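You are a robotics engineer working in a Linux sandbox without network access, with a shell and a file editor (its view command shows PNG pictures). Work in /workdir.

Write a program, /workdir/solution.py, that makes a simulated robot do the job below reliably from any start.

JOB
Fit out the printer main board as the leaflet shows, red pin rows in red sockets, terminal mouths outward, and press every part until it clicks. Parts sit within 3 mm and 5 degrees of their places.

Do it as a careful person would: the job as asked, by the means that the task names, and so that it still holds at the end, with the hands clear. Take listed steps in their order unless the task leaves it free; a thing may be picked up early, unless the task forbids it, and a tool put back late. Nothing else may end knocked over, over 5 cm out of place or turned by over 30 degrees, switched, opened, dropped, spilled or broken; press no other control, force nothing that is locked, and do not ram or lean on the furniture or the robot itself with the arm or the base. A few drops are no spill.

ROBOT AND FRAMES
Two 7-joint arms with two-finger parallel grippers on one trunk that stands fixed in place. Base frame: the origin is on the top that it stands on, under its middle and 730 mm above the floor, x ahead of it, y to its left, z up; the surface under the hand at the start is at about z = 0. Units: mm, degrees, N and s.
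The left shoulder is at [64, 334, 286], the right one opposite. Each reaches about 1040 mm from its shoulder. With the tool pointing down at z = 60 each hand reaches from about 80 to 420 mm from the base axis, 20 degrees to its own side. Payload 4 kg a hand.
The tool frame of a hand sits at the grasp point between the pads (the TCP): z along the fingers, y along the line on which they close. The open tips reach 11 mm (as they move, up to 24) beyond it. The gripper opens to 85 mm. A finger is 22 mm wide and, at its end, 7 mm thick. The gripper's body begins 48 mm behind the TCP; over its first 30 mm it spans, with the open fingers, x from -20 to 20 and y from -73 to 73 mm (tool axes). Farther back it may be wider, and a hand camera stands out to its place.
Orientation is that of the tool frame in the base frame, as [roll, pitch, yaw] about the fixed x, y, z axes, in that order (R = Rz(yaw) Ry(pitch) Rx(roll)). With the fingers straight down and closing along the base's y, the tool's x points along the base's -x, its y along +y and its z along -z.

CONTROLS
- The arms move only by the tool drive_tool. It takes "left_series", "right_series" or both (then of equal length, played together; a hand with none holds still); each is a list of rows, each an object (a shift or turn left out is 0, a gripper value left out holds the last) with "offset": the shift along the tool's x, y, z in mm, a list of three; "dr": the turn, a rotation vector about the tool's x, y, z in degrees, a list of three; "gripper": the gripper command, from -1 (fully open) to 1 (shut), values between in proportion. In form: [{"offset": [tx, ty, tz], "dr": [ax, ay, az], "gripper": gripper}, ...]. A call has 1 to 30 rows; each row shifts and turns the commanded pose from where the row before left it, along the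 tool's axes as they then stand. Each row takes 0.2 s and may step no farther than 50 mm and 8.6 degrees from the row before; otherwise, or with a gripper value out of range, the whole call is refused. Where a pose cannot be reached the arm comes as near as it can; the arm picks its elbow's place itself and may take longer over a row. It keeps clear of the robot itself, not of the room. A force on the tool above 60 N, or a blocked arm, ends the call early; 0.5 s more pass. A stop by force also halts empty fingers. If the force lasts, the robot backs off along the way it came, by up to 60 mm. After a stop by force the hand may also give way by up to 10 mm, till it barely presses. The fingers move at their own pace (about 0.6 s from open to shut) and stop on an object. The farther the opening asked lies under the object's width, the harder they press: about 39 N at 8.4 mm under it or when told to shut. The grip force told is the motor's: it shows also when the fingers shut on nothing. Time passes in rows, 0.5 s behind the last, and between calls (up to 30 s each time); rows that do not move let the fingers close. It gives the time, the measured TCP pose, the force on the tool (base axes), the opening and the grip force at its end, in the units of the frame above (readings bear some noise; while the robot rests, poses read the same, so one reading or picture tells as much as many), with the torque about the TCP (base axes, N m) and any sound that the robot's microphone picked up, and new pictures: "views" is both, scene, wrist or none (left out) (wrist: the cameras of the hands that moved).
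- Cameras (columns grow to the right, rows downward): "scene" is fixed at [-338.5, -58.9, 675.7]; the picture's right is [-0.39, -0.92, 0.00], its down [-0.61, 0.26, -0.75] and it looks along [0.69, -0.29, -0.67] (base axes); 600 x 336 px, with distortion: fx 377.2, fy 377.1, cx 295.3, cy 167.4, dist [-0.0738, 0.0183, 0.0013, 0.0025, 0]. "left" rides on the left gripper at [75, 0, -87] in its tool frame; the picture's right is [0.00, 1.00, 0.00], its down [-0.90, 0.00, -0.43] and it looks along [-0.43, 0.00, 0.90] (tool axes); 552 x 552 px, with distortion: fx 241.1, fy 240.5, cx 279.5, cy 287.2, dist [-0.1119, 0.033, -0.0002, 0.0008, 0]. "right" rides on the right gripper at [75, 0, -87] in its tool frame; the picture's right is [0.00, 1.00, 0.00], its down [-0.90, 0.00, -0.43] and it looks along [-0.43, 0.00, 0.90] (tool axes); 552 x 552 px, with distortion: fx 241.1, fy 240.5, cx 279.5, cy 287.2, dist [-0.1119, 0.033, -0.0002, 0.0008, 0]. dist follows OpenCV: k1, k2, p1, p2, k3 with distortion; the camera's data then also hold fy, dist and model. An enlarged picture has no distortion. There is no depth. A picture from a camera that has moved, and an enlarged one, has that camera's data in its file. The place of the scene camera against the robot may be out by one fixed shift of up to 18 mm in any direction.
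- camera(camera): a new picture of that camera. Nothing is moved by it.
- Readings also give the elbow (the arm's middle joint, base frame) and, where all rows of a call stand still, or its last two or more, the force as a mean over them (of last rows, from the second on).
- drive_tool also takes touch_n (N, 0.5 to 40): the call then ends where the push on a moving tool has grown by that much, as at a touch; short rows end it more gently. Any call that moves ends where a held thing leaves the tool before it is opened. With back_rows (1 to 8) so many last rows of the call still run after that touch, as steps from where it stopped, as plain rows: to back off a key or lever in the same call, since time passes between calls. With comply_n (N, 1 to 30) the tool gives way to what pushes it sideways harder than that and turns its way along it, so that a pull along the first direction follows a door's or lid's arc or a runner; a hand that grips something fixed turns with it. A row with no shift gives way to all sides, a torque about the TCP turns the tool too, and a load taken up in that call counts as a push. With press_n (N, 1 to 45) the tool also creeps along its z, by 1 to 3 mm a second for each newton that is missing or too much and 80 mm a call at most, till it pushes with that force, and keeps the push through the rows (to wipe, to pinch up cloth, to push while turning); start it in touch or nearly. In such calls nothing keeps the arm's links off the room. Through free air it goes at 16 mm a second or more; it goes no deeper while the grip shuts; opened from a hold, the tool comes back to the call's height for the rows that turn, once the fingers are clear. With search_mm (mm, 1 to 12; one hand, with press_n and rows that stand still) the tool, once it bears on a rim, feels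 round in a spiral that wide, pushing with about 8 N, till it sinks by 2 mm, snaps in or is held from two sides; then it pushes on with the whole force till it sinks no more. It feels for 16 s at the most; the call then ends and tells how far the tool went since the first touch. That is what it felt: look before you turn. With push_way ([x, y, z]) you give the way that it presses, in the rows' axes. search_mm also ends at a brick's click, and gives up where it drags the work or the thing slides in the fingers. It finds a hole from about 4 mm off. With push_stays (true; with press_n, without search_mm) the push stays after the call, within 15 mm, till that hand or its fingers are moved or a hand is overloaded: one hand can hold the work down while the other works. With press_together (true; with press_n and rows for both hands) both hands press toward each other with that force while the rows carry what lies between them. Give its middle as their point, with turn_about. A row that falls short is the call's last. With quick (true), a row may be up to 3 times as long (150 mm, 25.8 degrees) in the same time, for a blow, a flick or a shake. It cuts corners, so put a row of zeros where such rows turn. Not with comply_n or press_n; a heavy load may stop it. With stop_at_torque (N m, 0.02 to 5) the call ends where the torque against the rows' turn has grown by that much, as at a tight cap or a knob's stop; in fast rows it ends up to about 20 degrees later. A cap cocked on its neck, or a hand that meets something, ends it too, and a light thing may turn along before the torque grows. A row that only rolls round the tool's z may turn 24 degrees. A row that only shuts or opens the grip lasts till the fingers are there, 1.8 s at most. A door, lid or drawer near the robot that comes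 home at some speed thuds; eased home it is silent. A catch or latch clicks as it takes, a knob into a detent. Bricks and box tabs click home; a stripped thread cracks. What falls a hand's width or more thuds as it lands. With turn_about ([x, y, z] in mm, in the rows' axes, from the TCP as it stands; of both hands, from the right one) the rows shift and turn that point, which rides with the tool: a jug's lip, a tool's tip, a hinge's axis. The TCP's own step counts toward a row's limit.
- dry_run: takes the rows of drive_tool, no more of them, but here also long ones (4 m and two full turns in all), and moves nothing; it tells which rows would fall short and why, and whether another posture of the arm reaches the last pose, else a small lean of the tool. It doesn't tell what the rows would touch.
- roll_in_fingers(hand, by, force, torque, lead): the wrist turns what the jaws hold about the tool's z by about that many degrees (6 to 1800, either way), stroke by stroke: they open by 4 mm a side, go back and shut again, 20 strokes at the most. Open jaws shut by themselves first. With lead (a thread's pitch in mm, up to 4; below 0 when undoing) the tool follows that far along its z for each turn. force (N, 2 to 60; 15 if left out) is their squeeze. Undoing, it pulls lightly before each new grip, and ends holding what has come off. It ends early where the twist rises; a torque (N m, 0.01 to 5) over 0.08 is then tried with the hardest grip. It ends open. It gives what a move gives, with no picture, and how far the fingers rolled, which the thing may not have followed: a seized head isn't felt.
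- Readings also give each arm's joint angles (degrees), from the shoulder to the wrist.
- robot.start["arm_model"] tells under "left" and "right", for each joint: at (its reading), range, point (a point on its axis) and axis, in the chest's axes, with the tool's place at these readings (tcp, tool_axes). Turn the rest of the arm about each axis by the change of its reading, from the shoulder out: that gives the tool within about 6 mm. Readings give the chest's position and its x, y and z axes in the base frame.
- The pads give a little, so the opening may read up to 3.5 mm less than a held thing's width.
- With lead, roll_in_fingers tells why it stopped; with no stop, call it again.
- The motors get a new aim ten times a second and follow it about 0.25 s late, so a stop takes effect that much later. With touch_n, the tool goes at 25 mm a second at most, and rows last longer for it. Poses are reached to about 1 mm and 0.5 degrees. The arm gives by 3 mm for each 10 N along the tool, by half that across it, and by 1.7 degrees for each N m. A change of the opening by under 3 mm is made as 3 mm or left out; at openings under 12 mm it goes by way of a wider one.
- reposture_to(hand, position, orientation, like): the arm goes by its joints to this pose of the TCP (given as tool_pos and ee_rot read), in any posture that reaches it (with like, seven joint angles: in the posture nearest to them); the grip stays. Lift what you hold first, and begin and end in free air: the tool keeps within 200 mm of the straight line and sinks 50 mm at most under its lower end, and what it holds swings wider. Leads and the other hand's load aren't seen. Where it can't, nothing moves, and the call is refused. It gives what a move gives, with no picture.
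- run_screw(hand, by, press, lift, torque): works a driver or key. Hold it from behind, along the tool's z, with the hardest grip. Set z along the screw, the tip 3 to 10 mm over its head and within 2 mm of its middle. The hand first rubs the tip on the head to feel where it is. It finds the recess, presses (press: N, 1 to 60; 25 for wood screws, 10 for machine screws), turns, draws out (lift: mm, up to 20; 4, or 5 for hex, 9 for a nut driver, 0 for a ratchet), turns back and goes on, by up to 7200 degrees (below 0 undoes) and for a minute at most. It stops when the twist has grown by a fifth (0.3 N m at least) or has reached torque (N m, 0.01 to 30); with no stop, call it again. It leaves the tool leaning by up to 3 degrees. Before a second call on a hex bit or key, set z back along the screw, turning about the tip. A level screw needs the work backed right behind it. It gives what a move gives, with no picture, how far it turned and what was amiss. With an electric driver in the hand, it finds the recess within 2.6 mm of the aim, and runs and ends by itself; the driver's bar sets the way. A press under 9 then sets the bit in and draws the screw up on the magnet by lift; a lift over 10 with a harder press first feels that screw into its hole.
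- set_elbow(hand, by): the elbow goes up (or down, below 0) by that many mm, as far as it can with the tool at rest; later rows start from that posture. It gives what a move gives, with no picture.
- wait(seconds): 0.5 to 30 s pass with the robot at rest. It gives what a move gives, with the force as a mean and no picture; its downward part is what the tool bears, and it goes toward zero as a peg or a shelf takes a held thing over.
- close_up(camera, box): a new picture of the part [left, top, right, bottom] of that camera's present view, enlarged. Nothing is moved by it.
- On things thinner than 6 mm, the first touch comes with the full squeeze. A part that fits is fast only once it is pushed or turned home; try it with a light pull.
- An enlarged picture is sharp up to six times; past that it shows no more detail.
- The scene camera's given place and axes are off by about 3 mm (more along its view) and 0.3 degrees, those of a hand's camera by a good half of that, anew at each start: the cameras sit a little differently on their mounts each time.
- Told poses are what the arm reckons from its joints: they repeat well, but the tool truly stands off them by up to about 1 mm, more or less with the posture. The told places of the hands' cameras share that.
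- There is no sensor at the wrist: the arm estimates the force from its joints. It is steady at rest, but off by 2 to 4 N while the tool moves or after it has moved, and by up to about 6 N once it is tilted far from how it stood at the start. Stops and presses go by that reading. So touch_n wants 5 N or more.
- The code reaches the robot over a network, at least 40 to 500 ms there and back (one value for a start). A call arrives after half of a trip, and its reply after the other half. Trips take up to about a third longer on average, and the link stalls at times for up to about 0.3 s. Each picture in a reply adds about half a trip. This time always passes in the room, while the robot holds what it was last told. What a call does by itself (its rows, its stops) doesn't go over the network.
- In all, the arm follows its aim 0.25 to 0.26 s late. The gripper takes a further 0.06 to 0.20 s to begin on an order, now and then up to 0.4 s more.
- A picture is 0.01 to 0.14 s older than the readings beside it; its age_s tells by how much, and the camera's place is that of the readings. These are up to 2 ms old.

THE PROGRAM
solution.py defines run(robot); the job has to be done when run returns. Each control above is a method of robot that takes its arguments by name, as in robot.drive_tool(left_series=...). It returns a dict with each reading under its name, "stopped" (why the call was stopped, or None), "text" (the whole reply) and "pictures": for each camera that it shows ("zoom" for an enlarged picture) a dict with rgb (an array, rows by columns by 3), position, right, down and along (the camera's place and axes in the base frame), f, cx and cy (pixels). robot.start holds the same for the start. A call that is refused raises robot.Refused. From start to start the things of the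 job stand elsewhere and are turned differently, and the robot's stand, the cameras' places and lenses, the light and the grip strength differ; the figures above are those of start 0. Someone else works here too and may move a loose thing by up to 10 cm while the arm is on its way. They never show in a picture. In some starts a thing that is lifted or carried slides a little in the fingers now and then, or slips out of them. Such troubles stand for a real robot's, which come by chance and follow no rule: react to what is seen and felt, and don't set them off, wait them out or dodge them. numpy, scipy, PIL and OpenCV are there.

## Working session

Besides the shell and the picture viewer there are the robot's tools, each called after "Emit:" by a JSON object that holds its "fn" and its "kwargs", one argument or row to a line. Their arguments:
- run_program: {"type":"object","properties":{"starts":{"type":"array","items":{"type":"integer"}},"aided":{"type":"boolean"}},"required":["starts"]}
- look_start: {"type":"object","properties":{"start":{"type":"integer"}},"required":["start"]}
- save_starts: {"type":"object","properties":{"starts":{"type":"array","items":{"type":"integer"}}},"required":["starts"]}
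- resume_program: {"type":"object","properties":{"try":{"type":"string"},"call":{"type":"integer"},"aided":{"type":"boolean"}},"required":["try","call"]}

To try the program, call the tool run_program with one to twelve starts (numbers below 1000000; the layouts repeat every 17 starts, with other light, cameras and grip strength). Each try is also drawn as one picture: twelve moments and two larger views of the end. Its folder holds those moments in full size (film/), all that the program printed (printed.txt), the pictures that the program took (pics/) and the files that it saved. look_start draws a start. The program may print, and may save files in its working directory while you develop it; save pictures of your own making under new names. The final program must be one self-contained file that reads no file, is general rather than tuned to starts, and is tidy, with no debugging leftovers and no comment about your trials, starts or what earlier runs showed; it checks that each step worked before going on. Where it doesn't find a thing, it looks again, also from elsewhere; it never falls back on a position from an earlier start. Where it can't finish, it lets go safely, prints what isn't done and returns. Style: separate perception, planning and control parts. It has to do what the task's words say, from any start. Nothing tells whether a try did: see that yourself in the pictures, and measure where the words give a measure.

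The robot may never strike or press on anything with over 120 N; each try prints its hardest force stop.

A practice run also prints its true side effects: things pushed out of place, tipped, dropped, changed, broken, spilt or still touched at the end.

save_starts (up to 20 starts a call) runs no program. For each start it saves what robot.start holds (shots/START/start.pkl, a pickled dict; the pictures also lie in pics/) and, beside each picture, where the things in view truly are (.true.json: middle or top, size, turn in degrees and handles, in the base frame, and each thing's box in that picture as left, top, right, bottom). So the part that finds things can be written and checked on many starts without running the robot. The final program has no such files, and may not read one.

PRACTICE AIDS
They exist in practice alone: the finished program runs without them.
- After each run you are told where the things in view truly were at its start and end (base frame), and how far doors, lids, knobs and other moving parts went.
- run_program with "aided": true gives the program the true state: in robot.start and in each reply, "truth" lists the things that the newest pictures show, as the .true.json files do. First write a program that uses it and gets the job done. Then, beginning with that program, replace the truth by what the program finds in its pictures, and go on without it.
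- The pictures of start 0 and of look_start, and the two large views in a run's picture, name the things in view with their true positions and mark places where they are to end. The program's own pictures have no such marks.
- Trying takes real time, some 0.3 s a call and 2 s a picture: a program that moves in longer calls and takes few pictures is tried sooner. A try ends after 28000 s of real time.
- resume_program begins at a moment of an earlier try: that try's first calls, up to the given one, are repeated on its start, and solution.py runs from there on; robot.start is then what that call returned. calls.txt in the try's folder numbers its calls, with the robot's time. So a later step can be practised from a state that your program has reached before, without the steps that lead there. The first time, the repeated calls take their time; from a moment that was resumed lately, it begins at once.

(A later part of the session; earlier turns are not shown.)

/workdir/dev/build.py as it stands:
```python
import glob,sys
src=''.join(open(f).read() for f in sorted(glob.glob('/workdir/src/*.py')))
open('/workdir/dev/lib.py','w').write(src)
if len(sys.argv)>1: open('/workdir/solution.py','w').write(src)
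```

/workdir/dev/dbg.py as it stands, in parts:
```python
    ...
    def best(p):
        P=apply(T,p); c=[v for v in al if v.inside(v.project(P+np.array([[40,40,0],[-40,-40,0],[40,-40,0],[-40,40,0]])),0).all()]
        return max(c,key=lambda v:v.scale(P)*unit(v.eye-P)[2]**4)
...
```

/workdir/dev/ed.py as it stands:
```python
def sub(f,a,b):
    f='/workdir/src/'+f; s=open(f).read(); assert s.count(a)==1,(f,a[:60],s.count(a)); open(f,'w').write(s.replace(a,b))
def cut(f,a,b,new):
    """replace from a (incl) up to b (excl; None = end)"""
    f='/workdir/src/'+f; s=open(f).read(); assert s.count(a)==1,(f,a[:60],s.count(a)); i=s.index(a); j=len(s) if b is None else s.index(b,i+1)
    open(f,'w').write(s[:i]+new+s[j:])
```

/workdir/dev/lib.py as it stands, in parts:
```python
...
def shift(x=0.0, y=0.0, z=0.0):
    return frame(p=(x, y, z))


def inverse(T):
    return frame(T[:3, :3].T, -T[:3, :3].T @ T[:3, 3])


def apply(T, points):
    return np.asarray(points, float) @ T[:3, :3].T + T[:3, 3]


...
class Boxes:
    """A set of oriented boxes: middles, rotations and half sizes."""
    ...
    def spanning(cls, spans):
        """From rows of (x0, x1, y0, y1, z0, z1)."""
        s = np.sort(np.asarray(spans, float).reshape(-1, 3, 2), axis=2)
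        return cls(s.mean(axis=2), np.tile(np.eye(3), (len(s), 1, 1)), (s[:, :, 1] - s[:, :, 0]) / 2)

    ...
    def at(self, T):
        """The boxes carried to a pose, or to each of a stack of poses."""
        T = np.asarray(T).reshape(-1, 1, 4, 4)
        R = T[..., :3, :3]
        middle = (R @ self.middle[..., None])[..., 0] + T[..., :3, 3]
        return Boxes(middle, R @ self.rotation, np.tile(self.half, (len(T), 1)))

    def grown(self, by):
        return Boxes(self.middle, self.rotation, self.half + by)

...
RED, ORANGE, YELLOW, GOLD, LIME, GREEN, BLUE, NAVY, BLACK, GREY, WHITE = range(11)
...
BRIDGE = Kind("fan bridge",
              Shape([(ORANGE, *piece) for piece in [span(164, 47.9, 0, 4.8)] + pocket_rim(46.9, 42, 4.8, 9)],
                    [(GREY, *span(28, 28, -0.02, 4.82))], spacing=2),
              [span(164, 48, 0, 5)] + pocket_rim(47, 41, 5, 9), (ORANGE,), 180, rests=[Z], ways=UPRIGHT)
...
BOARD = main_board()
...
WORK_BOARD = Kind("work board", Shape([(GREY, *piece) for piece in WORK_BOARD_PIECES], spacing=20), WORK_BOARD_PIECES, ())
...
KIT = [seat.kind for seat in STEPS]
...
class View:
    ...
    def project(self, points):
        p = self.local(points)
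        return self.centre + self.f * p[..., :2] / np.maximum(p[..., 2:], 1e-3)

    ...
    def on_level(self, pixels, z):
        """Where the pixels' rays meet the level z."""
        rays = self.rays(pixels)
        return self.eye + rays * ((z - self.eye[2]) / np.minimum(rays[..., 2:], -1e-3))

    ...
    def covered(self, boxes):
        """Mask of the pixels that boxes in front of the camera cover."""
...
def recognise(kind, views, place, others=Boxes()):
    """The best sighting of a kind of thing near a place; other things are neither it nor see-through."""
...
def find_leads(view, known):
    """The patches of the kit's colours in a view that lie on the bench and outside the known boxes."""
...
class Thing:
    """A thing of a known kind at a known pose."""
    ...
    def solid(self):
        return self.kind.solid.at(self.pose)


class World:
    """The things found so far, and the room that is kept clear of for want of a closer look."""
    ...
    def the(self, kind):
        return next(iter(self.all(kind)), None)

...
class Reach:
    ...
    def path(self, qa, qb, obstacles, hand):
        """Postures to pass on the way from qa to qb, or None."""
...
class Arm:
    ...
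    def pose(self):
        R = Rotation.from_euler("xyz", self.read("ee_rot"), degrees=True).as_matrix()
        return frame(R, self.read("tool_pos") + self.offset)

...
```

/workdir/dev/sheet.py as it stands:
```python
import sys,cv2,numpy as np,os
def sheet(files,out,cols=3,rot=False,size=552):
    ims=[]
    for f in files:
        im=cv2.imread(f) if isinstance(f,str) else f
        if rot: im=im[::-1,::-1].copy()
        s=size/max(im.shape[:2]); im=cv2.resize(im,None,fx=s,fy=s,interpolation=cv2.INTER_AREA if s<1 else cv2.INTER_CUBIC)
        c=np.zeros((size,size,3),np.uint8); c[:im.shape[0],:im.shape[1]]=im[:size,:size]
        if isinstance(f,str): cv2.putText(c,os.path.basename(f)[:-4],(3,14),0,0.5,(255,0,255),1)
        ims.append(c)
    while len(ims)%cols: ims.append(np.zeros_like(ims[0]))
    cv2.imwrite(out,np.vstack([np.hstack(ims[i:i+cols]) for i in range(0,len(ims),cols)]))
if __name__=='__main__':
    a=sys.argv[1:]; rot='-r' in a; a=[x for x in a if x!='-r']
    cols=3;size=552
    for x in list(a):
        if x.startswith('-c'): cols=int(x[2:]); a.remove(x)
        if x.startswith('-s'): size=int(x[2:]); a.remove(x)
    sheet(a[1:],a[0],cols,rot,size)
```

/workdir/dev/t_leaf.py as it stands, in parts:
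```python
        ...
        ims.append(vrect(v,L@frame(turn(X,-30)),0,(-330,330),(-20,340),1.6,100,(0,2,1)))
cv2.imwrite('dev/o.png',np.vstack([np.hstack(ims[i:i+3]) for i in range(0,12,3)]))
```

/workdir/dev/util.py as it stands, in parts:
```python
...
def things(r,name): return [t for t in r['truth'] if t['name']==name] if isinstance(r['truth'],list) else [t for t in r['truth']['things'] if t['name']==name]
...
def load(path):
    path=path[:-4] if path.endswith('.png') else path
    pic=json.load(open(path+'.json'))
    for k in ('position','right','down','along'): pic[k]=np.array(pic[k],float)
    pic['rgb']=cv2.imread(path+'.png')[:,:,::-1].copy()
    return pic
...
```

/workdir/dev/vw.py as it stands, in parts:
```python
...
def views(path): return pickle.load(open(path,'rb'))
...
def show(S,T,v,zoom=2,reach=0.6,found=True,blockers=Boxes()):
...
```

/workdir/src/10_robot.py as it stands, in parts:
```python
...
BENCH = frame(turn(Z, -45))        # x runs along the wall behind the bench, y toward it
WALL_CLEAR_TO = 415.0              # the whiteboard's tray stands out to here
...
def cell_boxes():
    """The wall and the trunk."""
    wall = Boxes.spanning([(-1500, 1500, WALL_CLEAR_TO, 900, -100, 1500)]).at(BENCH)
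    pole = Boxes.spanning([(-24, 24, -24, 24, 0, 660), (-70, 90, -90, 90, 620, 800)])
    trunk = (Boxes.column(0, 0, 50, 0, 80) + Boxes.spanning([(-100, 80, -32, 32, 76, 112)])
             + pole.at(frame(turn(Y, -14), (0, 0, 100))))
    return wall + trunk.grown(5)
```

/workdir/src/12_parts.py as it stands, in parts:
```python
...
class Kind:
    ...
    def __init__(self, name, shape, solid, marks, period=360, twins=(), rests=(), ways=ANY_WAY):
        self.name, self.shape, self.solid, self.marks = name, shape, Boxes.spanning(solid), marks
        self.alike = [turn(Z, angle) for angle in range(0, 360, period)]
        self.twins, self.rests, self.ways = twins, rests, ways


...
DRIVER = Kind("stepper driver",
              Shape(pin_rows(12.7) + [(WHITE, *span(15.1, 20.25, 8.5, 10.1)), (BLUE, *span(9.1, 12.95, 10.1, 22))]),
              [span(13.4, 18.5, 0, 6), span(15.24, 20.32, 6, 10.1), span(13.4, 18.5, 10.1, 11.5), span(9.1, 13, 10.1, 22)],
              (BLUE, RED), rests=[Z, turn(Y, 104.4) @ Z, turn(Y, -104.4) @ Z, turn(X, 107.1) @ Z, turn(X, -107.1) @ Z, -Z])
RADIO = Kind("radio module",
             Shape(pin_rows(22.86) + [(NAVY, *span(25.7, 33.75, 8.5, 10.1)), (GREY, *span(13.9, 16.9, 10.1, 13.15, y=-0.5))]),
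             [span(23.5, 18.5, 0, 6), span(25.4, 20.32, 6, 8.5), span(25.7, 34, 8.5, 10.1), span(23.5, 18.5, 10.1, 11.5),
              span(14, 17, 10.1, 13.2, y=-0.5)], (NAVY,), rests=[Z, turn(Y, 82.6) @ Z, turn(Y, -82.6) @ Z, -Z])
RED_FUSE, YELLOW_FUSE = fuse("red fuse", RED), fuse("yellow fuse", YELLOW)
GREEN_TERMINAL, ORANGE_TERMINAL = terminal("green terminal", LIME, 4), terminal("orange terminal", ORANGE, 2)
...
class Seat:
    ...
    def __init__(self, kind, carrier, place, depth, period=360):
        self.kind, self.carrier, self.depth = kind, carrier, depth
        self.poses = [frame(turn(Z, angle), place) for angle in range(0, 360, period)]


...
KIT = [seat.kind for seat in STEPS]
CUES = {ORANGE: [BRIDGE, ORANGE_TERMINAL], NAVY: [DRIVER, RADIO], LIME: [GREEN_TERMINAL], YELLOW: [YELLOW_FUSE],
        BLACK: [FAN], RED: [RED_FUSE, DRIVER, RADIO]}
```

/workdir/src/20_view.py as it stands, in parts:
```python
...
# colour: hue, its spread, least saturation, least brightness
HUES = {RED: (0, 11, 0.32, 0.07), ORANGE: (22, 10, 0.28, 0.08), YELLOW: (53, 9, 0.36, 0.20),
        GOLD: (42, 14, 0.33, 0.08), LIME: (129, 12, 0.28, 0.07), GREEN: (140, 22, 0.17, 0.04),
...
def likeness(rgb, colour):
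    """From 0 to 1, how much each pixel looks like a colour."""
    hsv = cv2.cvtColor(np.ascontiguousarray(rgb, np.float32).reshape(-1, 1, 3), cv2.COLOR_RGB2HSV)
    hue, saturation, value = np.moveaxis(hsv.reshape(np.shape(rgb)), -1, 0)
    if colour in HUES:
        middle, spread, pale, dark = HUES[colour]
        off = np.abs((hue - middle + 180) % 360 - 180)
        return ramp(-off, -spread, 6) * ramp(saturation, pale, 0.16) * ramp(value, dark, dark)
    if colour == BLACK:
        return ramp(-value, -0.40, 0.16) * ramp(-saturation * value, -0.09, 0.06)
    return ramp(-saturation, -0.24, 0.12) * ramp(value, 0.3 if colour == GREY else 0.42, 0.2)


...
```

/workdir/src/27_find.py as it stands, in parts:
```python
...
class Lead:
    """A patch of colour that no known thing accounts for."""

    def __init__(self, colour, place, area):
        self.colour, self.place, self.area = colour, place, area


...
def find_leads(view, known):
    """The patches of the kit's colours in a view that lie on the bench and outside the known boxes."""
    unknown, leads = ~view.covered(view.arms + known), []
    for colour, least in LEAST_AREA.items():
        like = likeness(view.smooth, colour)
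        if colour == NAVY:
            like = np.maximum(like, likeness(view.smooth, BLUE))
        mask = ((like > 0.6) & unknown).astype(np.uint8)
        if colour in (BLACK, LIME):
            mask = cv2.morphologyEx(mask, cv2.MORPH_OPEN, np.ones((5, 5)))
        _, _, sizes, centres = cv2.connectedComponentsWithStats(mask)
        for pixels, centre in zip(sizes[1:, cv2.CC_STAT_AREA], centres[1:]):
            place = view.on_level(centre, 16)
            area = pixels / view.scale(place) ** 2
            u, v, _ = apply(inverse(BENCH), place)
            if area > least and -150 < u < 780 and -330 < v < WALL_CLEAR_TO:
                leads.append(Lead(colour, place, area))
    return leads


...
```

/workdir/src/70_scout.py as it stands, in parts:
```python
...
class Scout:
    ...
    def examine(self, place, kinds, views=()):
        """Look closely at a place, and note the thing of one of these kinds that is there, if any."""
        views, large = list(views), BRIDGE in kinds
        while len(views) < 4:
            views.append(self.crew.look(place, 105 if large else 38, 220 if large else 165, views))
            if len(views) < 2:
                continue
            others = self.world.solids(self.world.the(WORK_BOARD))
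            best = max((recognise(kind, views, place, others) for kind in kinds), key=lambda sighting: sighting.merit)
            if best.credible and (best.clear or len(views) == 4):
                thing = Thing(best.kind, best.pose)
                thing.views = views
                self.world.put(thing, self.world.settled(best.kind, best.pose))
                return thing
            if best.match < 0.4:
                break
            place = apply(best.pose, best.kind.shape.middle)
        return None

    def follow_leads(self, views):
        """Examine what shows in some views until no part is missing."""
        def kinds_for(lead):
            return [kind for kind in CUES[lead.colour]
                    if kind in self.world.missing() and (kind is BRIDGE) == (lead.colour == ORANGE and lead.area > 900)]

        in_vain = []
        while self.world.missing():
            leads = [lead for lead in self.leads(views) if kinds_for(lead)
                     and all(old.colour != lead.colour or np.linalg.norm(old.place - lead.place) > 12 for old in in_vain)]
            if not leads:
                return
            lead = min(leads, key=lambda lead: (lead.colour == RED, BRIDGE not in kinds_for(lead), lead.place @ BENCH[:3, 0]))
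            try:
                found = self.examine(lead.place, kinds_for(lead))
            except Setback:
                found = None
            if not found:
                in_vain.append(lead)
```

```bash
cd /workdir && export OMP_NUM_THREADS=1 && python3 - <<'E'
import sys; sys.path.insert(0,'dev')
from ed import *
sub('10_robot.py','''    """The wall and the trunk."""
    wall = Boxes.spanning([(-1500, 1500, WALL_CLEAR_TO, 900, -100, 1500)]).at(BENCH)
''','''    """The wall, the shelf on it with its brace, the next bench and the trunk."""
    wall = Boxes.spanning([(-1500, 1500, WALL_CLEAR_TO, 900, -100, 1500), (-1500, -295, 80, 900, 735, 1500),
                           (-1500, -335, 140, 900, 600, 735), (-1500, -335, -320, 900, -100, 350)]).at(BENCH)
''')
E
python3 dev/build.py; cat > dev/st.py <<'E'
from vw import *
KINDS={k.name:k for k in KIT+[BOARD,WORK_BOARD]}
def state(s,run='013'):
    st=pickle.load(open(f'/workdir/runs/{run}_start{s}/state.pkl','rb')); w=World(); w.leaflet=st['leaflet']; w.unexplored=Boxes.spanning([(-900,900,-900,900,0,36)])
    for n,T,vs in st['things']:
        t=Thing(KINDS[n],T); t.views=vs; w.things.append(t)
    return st,w
E
cat > dev/t_leads.py <<'E'
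from st import *
ims=[]
for s in (13,0):
    st,w=state(s); known=cell_boxes()+w.leaflet+w.the(BOARD).solid.grown(3)+w.the(BRIDGE).solid.grown(3)
    for v in st['ov'][1:3]:
        im=v.rgb[:,:,::-1].copy(); m=v.covered(v.arms+known); im[m]=im[m]*0.6+np.array([100,0,100])
        for d in find_leads(v,known):
            p=v.project(d.place).astype(int); cv2.putText(im,'%s%d'%('ROYgLGBNK'[d.colour],d.area),tuple(p),0,0.4,(0,0,255),1)
        ims.append(im)
sheet(ims,'dev/o.png',2,size=600)
E
cd dev && python3 t_leads.py; mv dev/o.png . 2>/dev/null; cd ..; python3 dev/t_leads.py
```

```text
(no output)
```

View /workdir/dev/o.png

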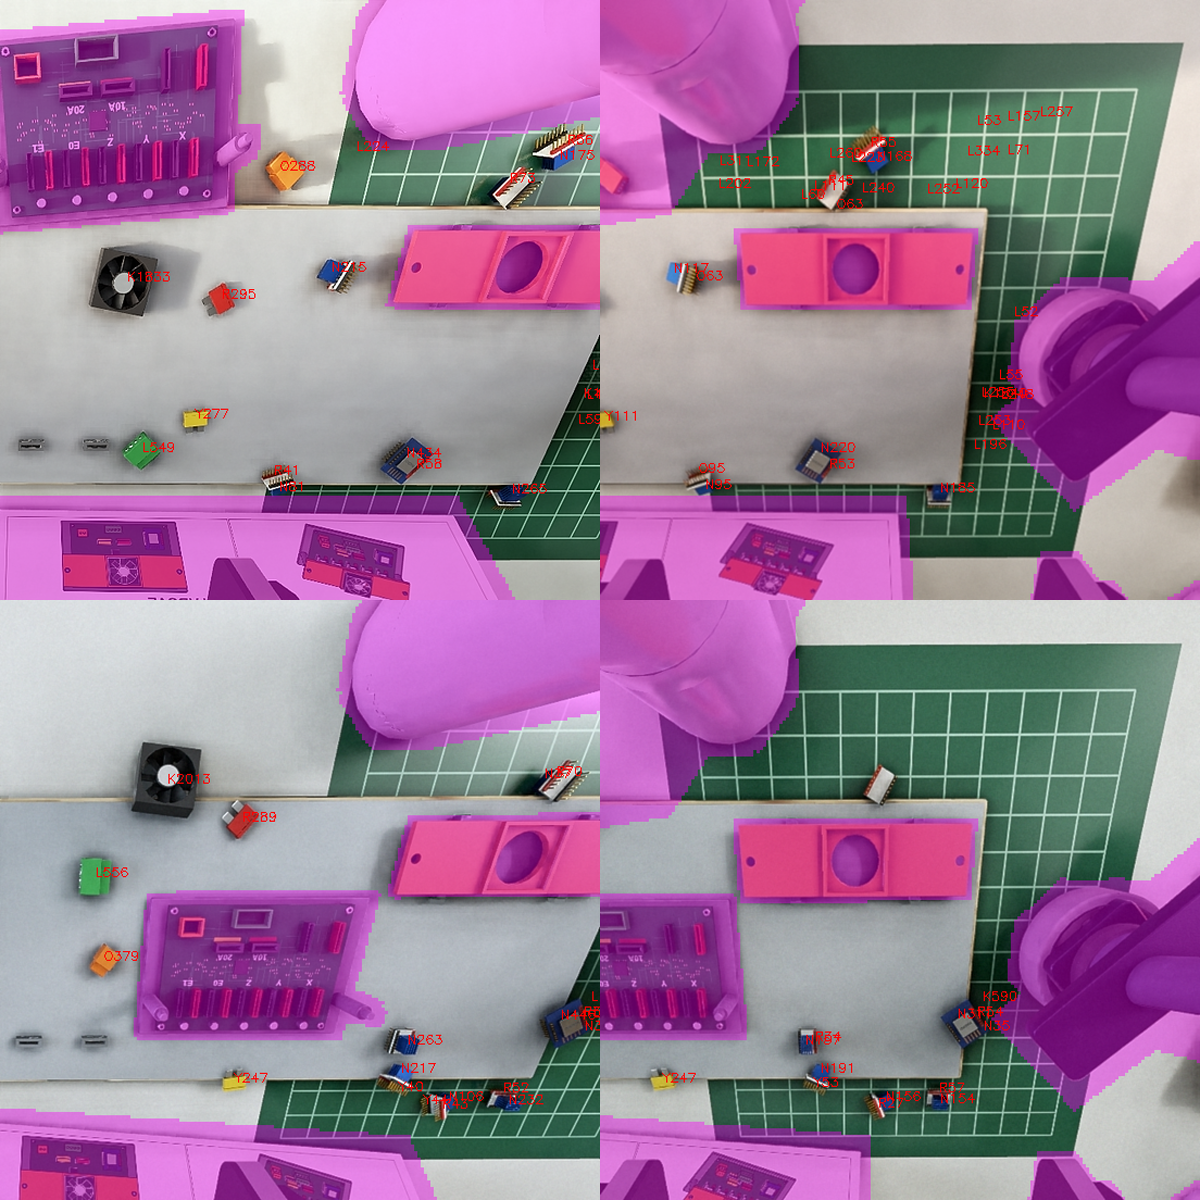

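```bash
cd /workdir && export OMP_NUM_THREADS=1 && cat > dev/t1.py <<'E'
from st import *
st,w=state(13)
r=[k for k in st['rec'] if k[0]=='orange terminal' and len(k[1])==4][-1]; n,vs,place,others=r
s=recognise(ORANGE_TERMINAL,vs,place,others); print(s.match,s.support,apply(s.pose,s.kind.shape.middle))
ims=[]
for v in vs:
    print(apply(inverse(BENCH),v.eye),np.linalg.norm(v.eye-place)); im=show(s.kind.shape,s.pose,v,1); m=v.covered(v.fingers+others); im[m]=im[m]*0.7+np.array([70,0,70]); ims.append(im)
sheet(ims,'dev/o.png',4,size=320)
E
python3 dev/t1.py
```

```text
0.8061955571174622 0.048265757491616074 [ 172.79 -343.73   -0.35]
[ 465.29 -182.54  200.42] 232.61306066862437
[366.64  -9.95 199.52] 229.863813614941
[455.73 -69.02 124.29] 163.95895321444593
[232.03 -47.43 239.86] 284.5717101749144
```

View /workdir/dev/o.png

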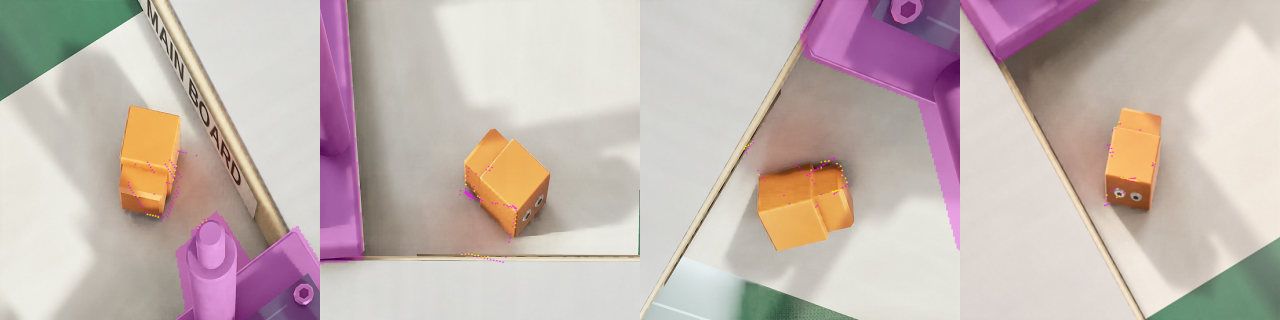

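```bash
cd /workdir && export OMP_NUM_THREADS=1 && cat > dev/t2.py <<'E'
from st import *
st,w=state(13)
r=[k for k in st['rec'] if k[0]=='orange terminal' and len(k[1])==4][-1]; n,vs,place,others=r
def stats(v,lo,hi):
    h=cv2.cvtColor(v.smooth,cv2.COLOR_RGB2HSV).reshape(-1,3); m=(h[:,1]>0.45)&((h[:,0]-lo)%360<hi-lo); h=h[m]; h[:,0]=(h[:,0]+180)%360-180
    raw=v.rgb.reshape(-1,3).max(axis=1)[m]/255
    return ' '.join('v%.1f:%s'%(a,np.percentile(h[(raw>a)&(raw<=a+.1),0],[5,50,95]).round().astype(int)) for a in (.4,.6,.7,.8,.9) if ((raw>a)&(raw<=a+.1)).sum()>300)
for v in vs[:2]: print(stats(v,10,45),np.percentile(v.rgb[::4,::4].max(axis=2),80),np.median(v.rgb.reshape(-1,3),axis=0))
for s in (13,0,6,9):
    st,w=state(s)
    for k,lo,hi in ((BRIDGE,10,45),(ORANGE_TERMINAL,10,45),(YELLOW_FUSE,35,70),(RED_FUSE,-20,20)):
        if w.the(k): print(s,k.name,stats(w.the(k).views[0],lo,hi))
E
python3 dev/t2.py
```

```text
v0.4:[16 28 30] v0.6:[16 16 30] v0.7:[20 22 28] v0.8:[23 26 30] v0.9:[29 32 35] 221.0 [185. 170. 157.]
v0.4:[16 18 20] v0.6:[19 21 29] v0.7:[21 23 27] v0.8:[24 29 33] v0.9:[31 33 35] 222.0 [187. 175. 165.]
13 fan bridge v0.4:[14 17 28] v0.6:[18 19 22] v0.7:[20 23 25] v0.8:[24 26 28]
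13 yellow fuse v0.6:[39 41 44] v0.7:[40 44 45] v0.8:[47 48 49]
0 fan bridge v0.4:[17 20 22] v0.6:[20 21 24] v0.7:[22 25 26] v0.8:[25 26 27]
0 orange terminal v0.4:[15 17 18] v0.6:[19 21 23] v0.7:[21 24 26] v0.8:[26 28 29]
0 yellow fuse v0.7:[49 51 53] v0.8:[52 53 53]
0 red fuse v0.4:[-1  1  2] v0.6:[1 1 2] v0.7:[1 1 2]
6 fan bridge v0.4:[13 17 34] v0.6:[17 19 22] v0.7:[18 20 22] v0.8:[21 24 25] v0.9:[24 25 26]
6 orange terminal v0.4:[15 17 19] v0.6:[21 23 25] v0.7:[24 25 27]
6 yellow fuse v0.4:[40 44 46] v0.6:[48 51 51] v0.7:[49 51 51]
6 red fuse v0.4:[0 1 2] v0.6:[1 2 3]
9 fan bridge v0.4:[15 19 23] v0.6:[19 21 23] v0.7:[22 25 26] v0.8:[25 26 27]
9 orange terminal v0.4:[15 40 42] v0.7:[21 24 26] v0.8:[27 29 30] v0.9:[28 29 35]
9 yellow fuse v0.4:[39 41 44] v0.7:[47 49 50] v0.8:[50 52 52] v0.9:[35 51 52]
9 red fuse v0.4:[0 1 2] v0.6:[1 1 2] v0.7:[1 1 2]
```

```bash
cd /workdir && export OMP_NUM_THREADS=1 && python3 - <<'E'
import sys; sys.path.insert(0,'dev')
from ed import *
sub('20_view.py','ORANGE: (22, 10, 0.28, 0.08), YELLOW: (53, 9, 0.36, 0.20)','ORANGE: (23.5, 11.5, 0.28, 0.08), YELLOW: (50, 11, 0.36, 0.20)')
sub('20_view.py','''        off = np.abs(''','''        if colour in (ORANGE, YELLOW):
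            hue = hue - 20 * (value - 0.65)     # these turn yellower in bright light
        off = np.abs(''')
sub('27_find.py','''    def __init__(self, colour, place, area):
        self.colour, self.place, self.area = colour, place, area
''','''    def __init__(self, colour, place, area, purity):
        self.colour, self.place, self.area = colour, place, area
        self.strength = area * purity
''')
sub('27_find.py','''        _, _, sizes, centres = cv2.connectedComponentsWithStats(mask)
        for pixels, centre in zip(sizes[1:, cv2.CC_STAT_AREA], centres[1:]):
''','''        count, labels, sizes, centres = cv2.connectedComponentsWithStats(mask)
        purity = np.maximum(0.12 - chroma, 0) if colour == BLACK else chroma
        purities = np.bincount(labels.ravel(), purity.ravel() ** 2, count) / np.maximum(sizes[:, cv2.CC_STAT_AREA], 1)
        for pixels, centre, purity in zip(sizes[1:, cv2.CC_STAT_AREA], centres[1:], purities[1:]):
''')
sub('27_find.py','Lead(colour, place, area))','Lead(colour, place, area, purity))')
sub('27_find.py','''    for colour, least in LEAST''','''    chroma = np.ptp(view.smooth, axis=2)
    for colour, least in LEAST''')
sub('70_scout.py',"lead = min(leads, key=lambda lead: (lead.colour == RED, BRIDGE not in kinds_for(lead), lead.place @ BENCH[:3, 0]))",
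"lead = min(leads, key=lambda lead: (sum(old.colour == lead.colour for old in in_vain),\n                                                list(CUES).index(lead.colour), -lead.strength))")
sub('70_scout.py','''            if best.match < 0.4:
                break
''','''            if best.match < 0.45 or best.support < 0.07 * len(views):
                break
''')
sub('12_parts.py','''CUES = {ORANGE: [BRIDGE, ORANGE_TERMINAL], NAVY: [DRIVER, RADIO], LIME: [GREEN_TERMINAL], YELLOW: [YELLOW_FUSE],
        BLACK''','''CUES = {NAVY: [DRIVER, RADIO], ORANGE: [BRIDGE, ORANGE_TERMINAL], YELLOW: [YELLOW_FUSE], LIME: [GREEN_TERMINAL],
        BLACK''')
E
python3 dev/build.py; python3 dev/t1.py; cat > dev/t3.py <<'E'
from st import *
ims=[]
for s in (0,9):
    st,w=state(s); W=w.the(WORK_BOARD).pose@shift(130,70,0)
    for v in st['stand']:
        print(apply(inverse(W),v.eye)); 
        im=cv2.resize(v.rgb[:,:,::-1],None,fx=1,fy=1)
        for z in (12,20):
          for p in v.project(apply(W,[(x,y,z) for x in(-10,10) for y in(-3.5,3.5)])): cv2.circle(im,tuple(np.round(p).astype(int)),2,(255,0,255),-1)
        ims.append(im[110:440,110:440])
sheet(ims,'dev/o.png',3,size=420)
E
python3 dev/t3.py
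```

```text
0.9460932016372681 0.34714950617294965 [ 168.31 -339.82    5.85]
[ 465.29 -182.54  200.42] 232.61306066862437
[366.64  -9.95 199.52] 229.863813614941
[455.73 -69.02 124.29] 163.95895321444593
[232.03 -47.43 239.86] 284.5717101749144
[-44.48  78.37 124.96]
[-78.4  -45.03 125.56]
[ 18.93 -30.98 152.91]
[-46.39 -80.54 125.8 ]
[ -0.7   32.5  156.68]
[-101.49   -0.25  118.12]
```

View /workdir/dev/o.png

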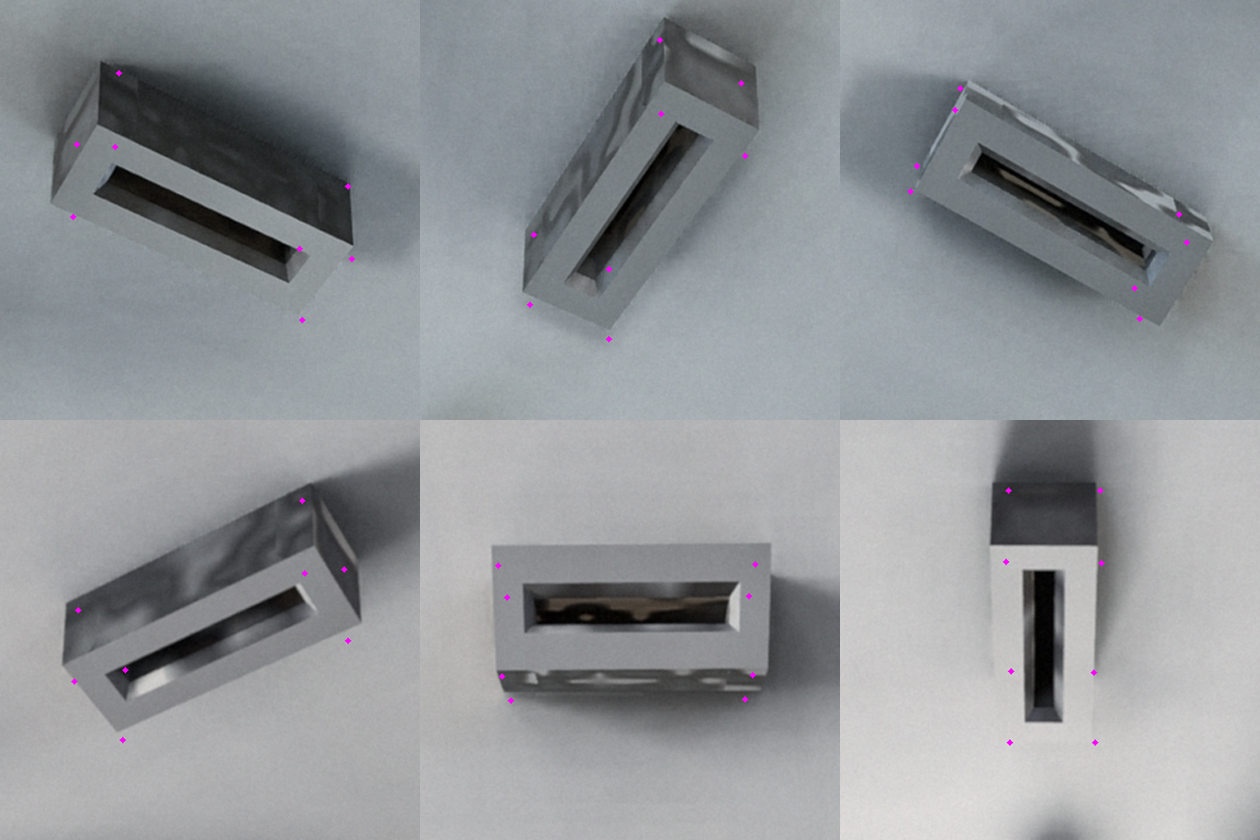

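```bash
cd /workdir && export OMP_NUM_THREADS=1 && cat > dev/t3.py <<'E'
from st import *
st,w=state(9); W=w.the(WORK_BOARD).pose@shift(130,70,0); a,b,c=st['stand']
px=lambda i,x,y:(110+(x-420*i+.5)*330/420-.5,110+(y-420+.5)*330/420-.5)
for p,q in zip([(63,663),(315,546),(361,623),(118,731),(106,673),(302,586),(319,613),(126,701)],[(771,543),(492,545),(498,671),(768,669),(741,583),(524,583),(526,632),(740,631)]):
    print(apply(inverse(W),a.on_level(px(0,*p),20.5)),apply(inverse(W),b.on_level(px(1,*q),20.5)))
print([apply(inverse(W),c.on_level(px(2,*p),20.5)) for p in [(990,545),(1098,546),(1022,570),(1066,570),(1062,722),(1025,722),(1036,572),(1055,572)]])
print([apply(inverse(W),c.on_level(px(2,*p),12)) for p in [(993,483),(1096,483)]])
E
python3 dev/t3.py
```

```text
[ 9.51 -5.68 20.5 ] [-11.12  -4.61  20.5 ]
[-11.82  -5.49  20.5 ] [10.39 -4.59 20.5 ]
[-11.75   2.19  20.5 ] [10.27  3.3  20.5 ]
[ 9.53  2.15 20.5 ] [-11.19   3.27  20.5 ]
[ 7.2  -3.24 20.5 ] [-8.88 -2.18 20.5 ]
[-9.46 -2.92 20.5 ] [ 8.   -2.25 20.5 ]
[-9.45 -0.16 20.5 ] [ 7.96  0.82 20.5 ]
[ 7.34 -0.14 20.5 ] [-8.89  0.83 20.5 ]
[array([-12.1 ,  -4.59,  20.5 ]), array([-12.06,   3.21,  20.5 ]), array([-9.66, -2.3 , 20.5 ]), array([-9.68,  0.93, 20.5 ]), array([ 6.95,  0.78, 20.5 ]), array([ 6.98, -2.19, 20.5 ]), array([-9.46, -1.27, 20.5 ]), array([-9.47,  0.12, 20.5 ])]
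[array([-10.64,  -4.6 ,  12.  ]), array([-10.69,   3.21,  12.  ])]
```

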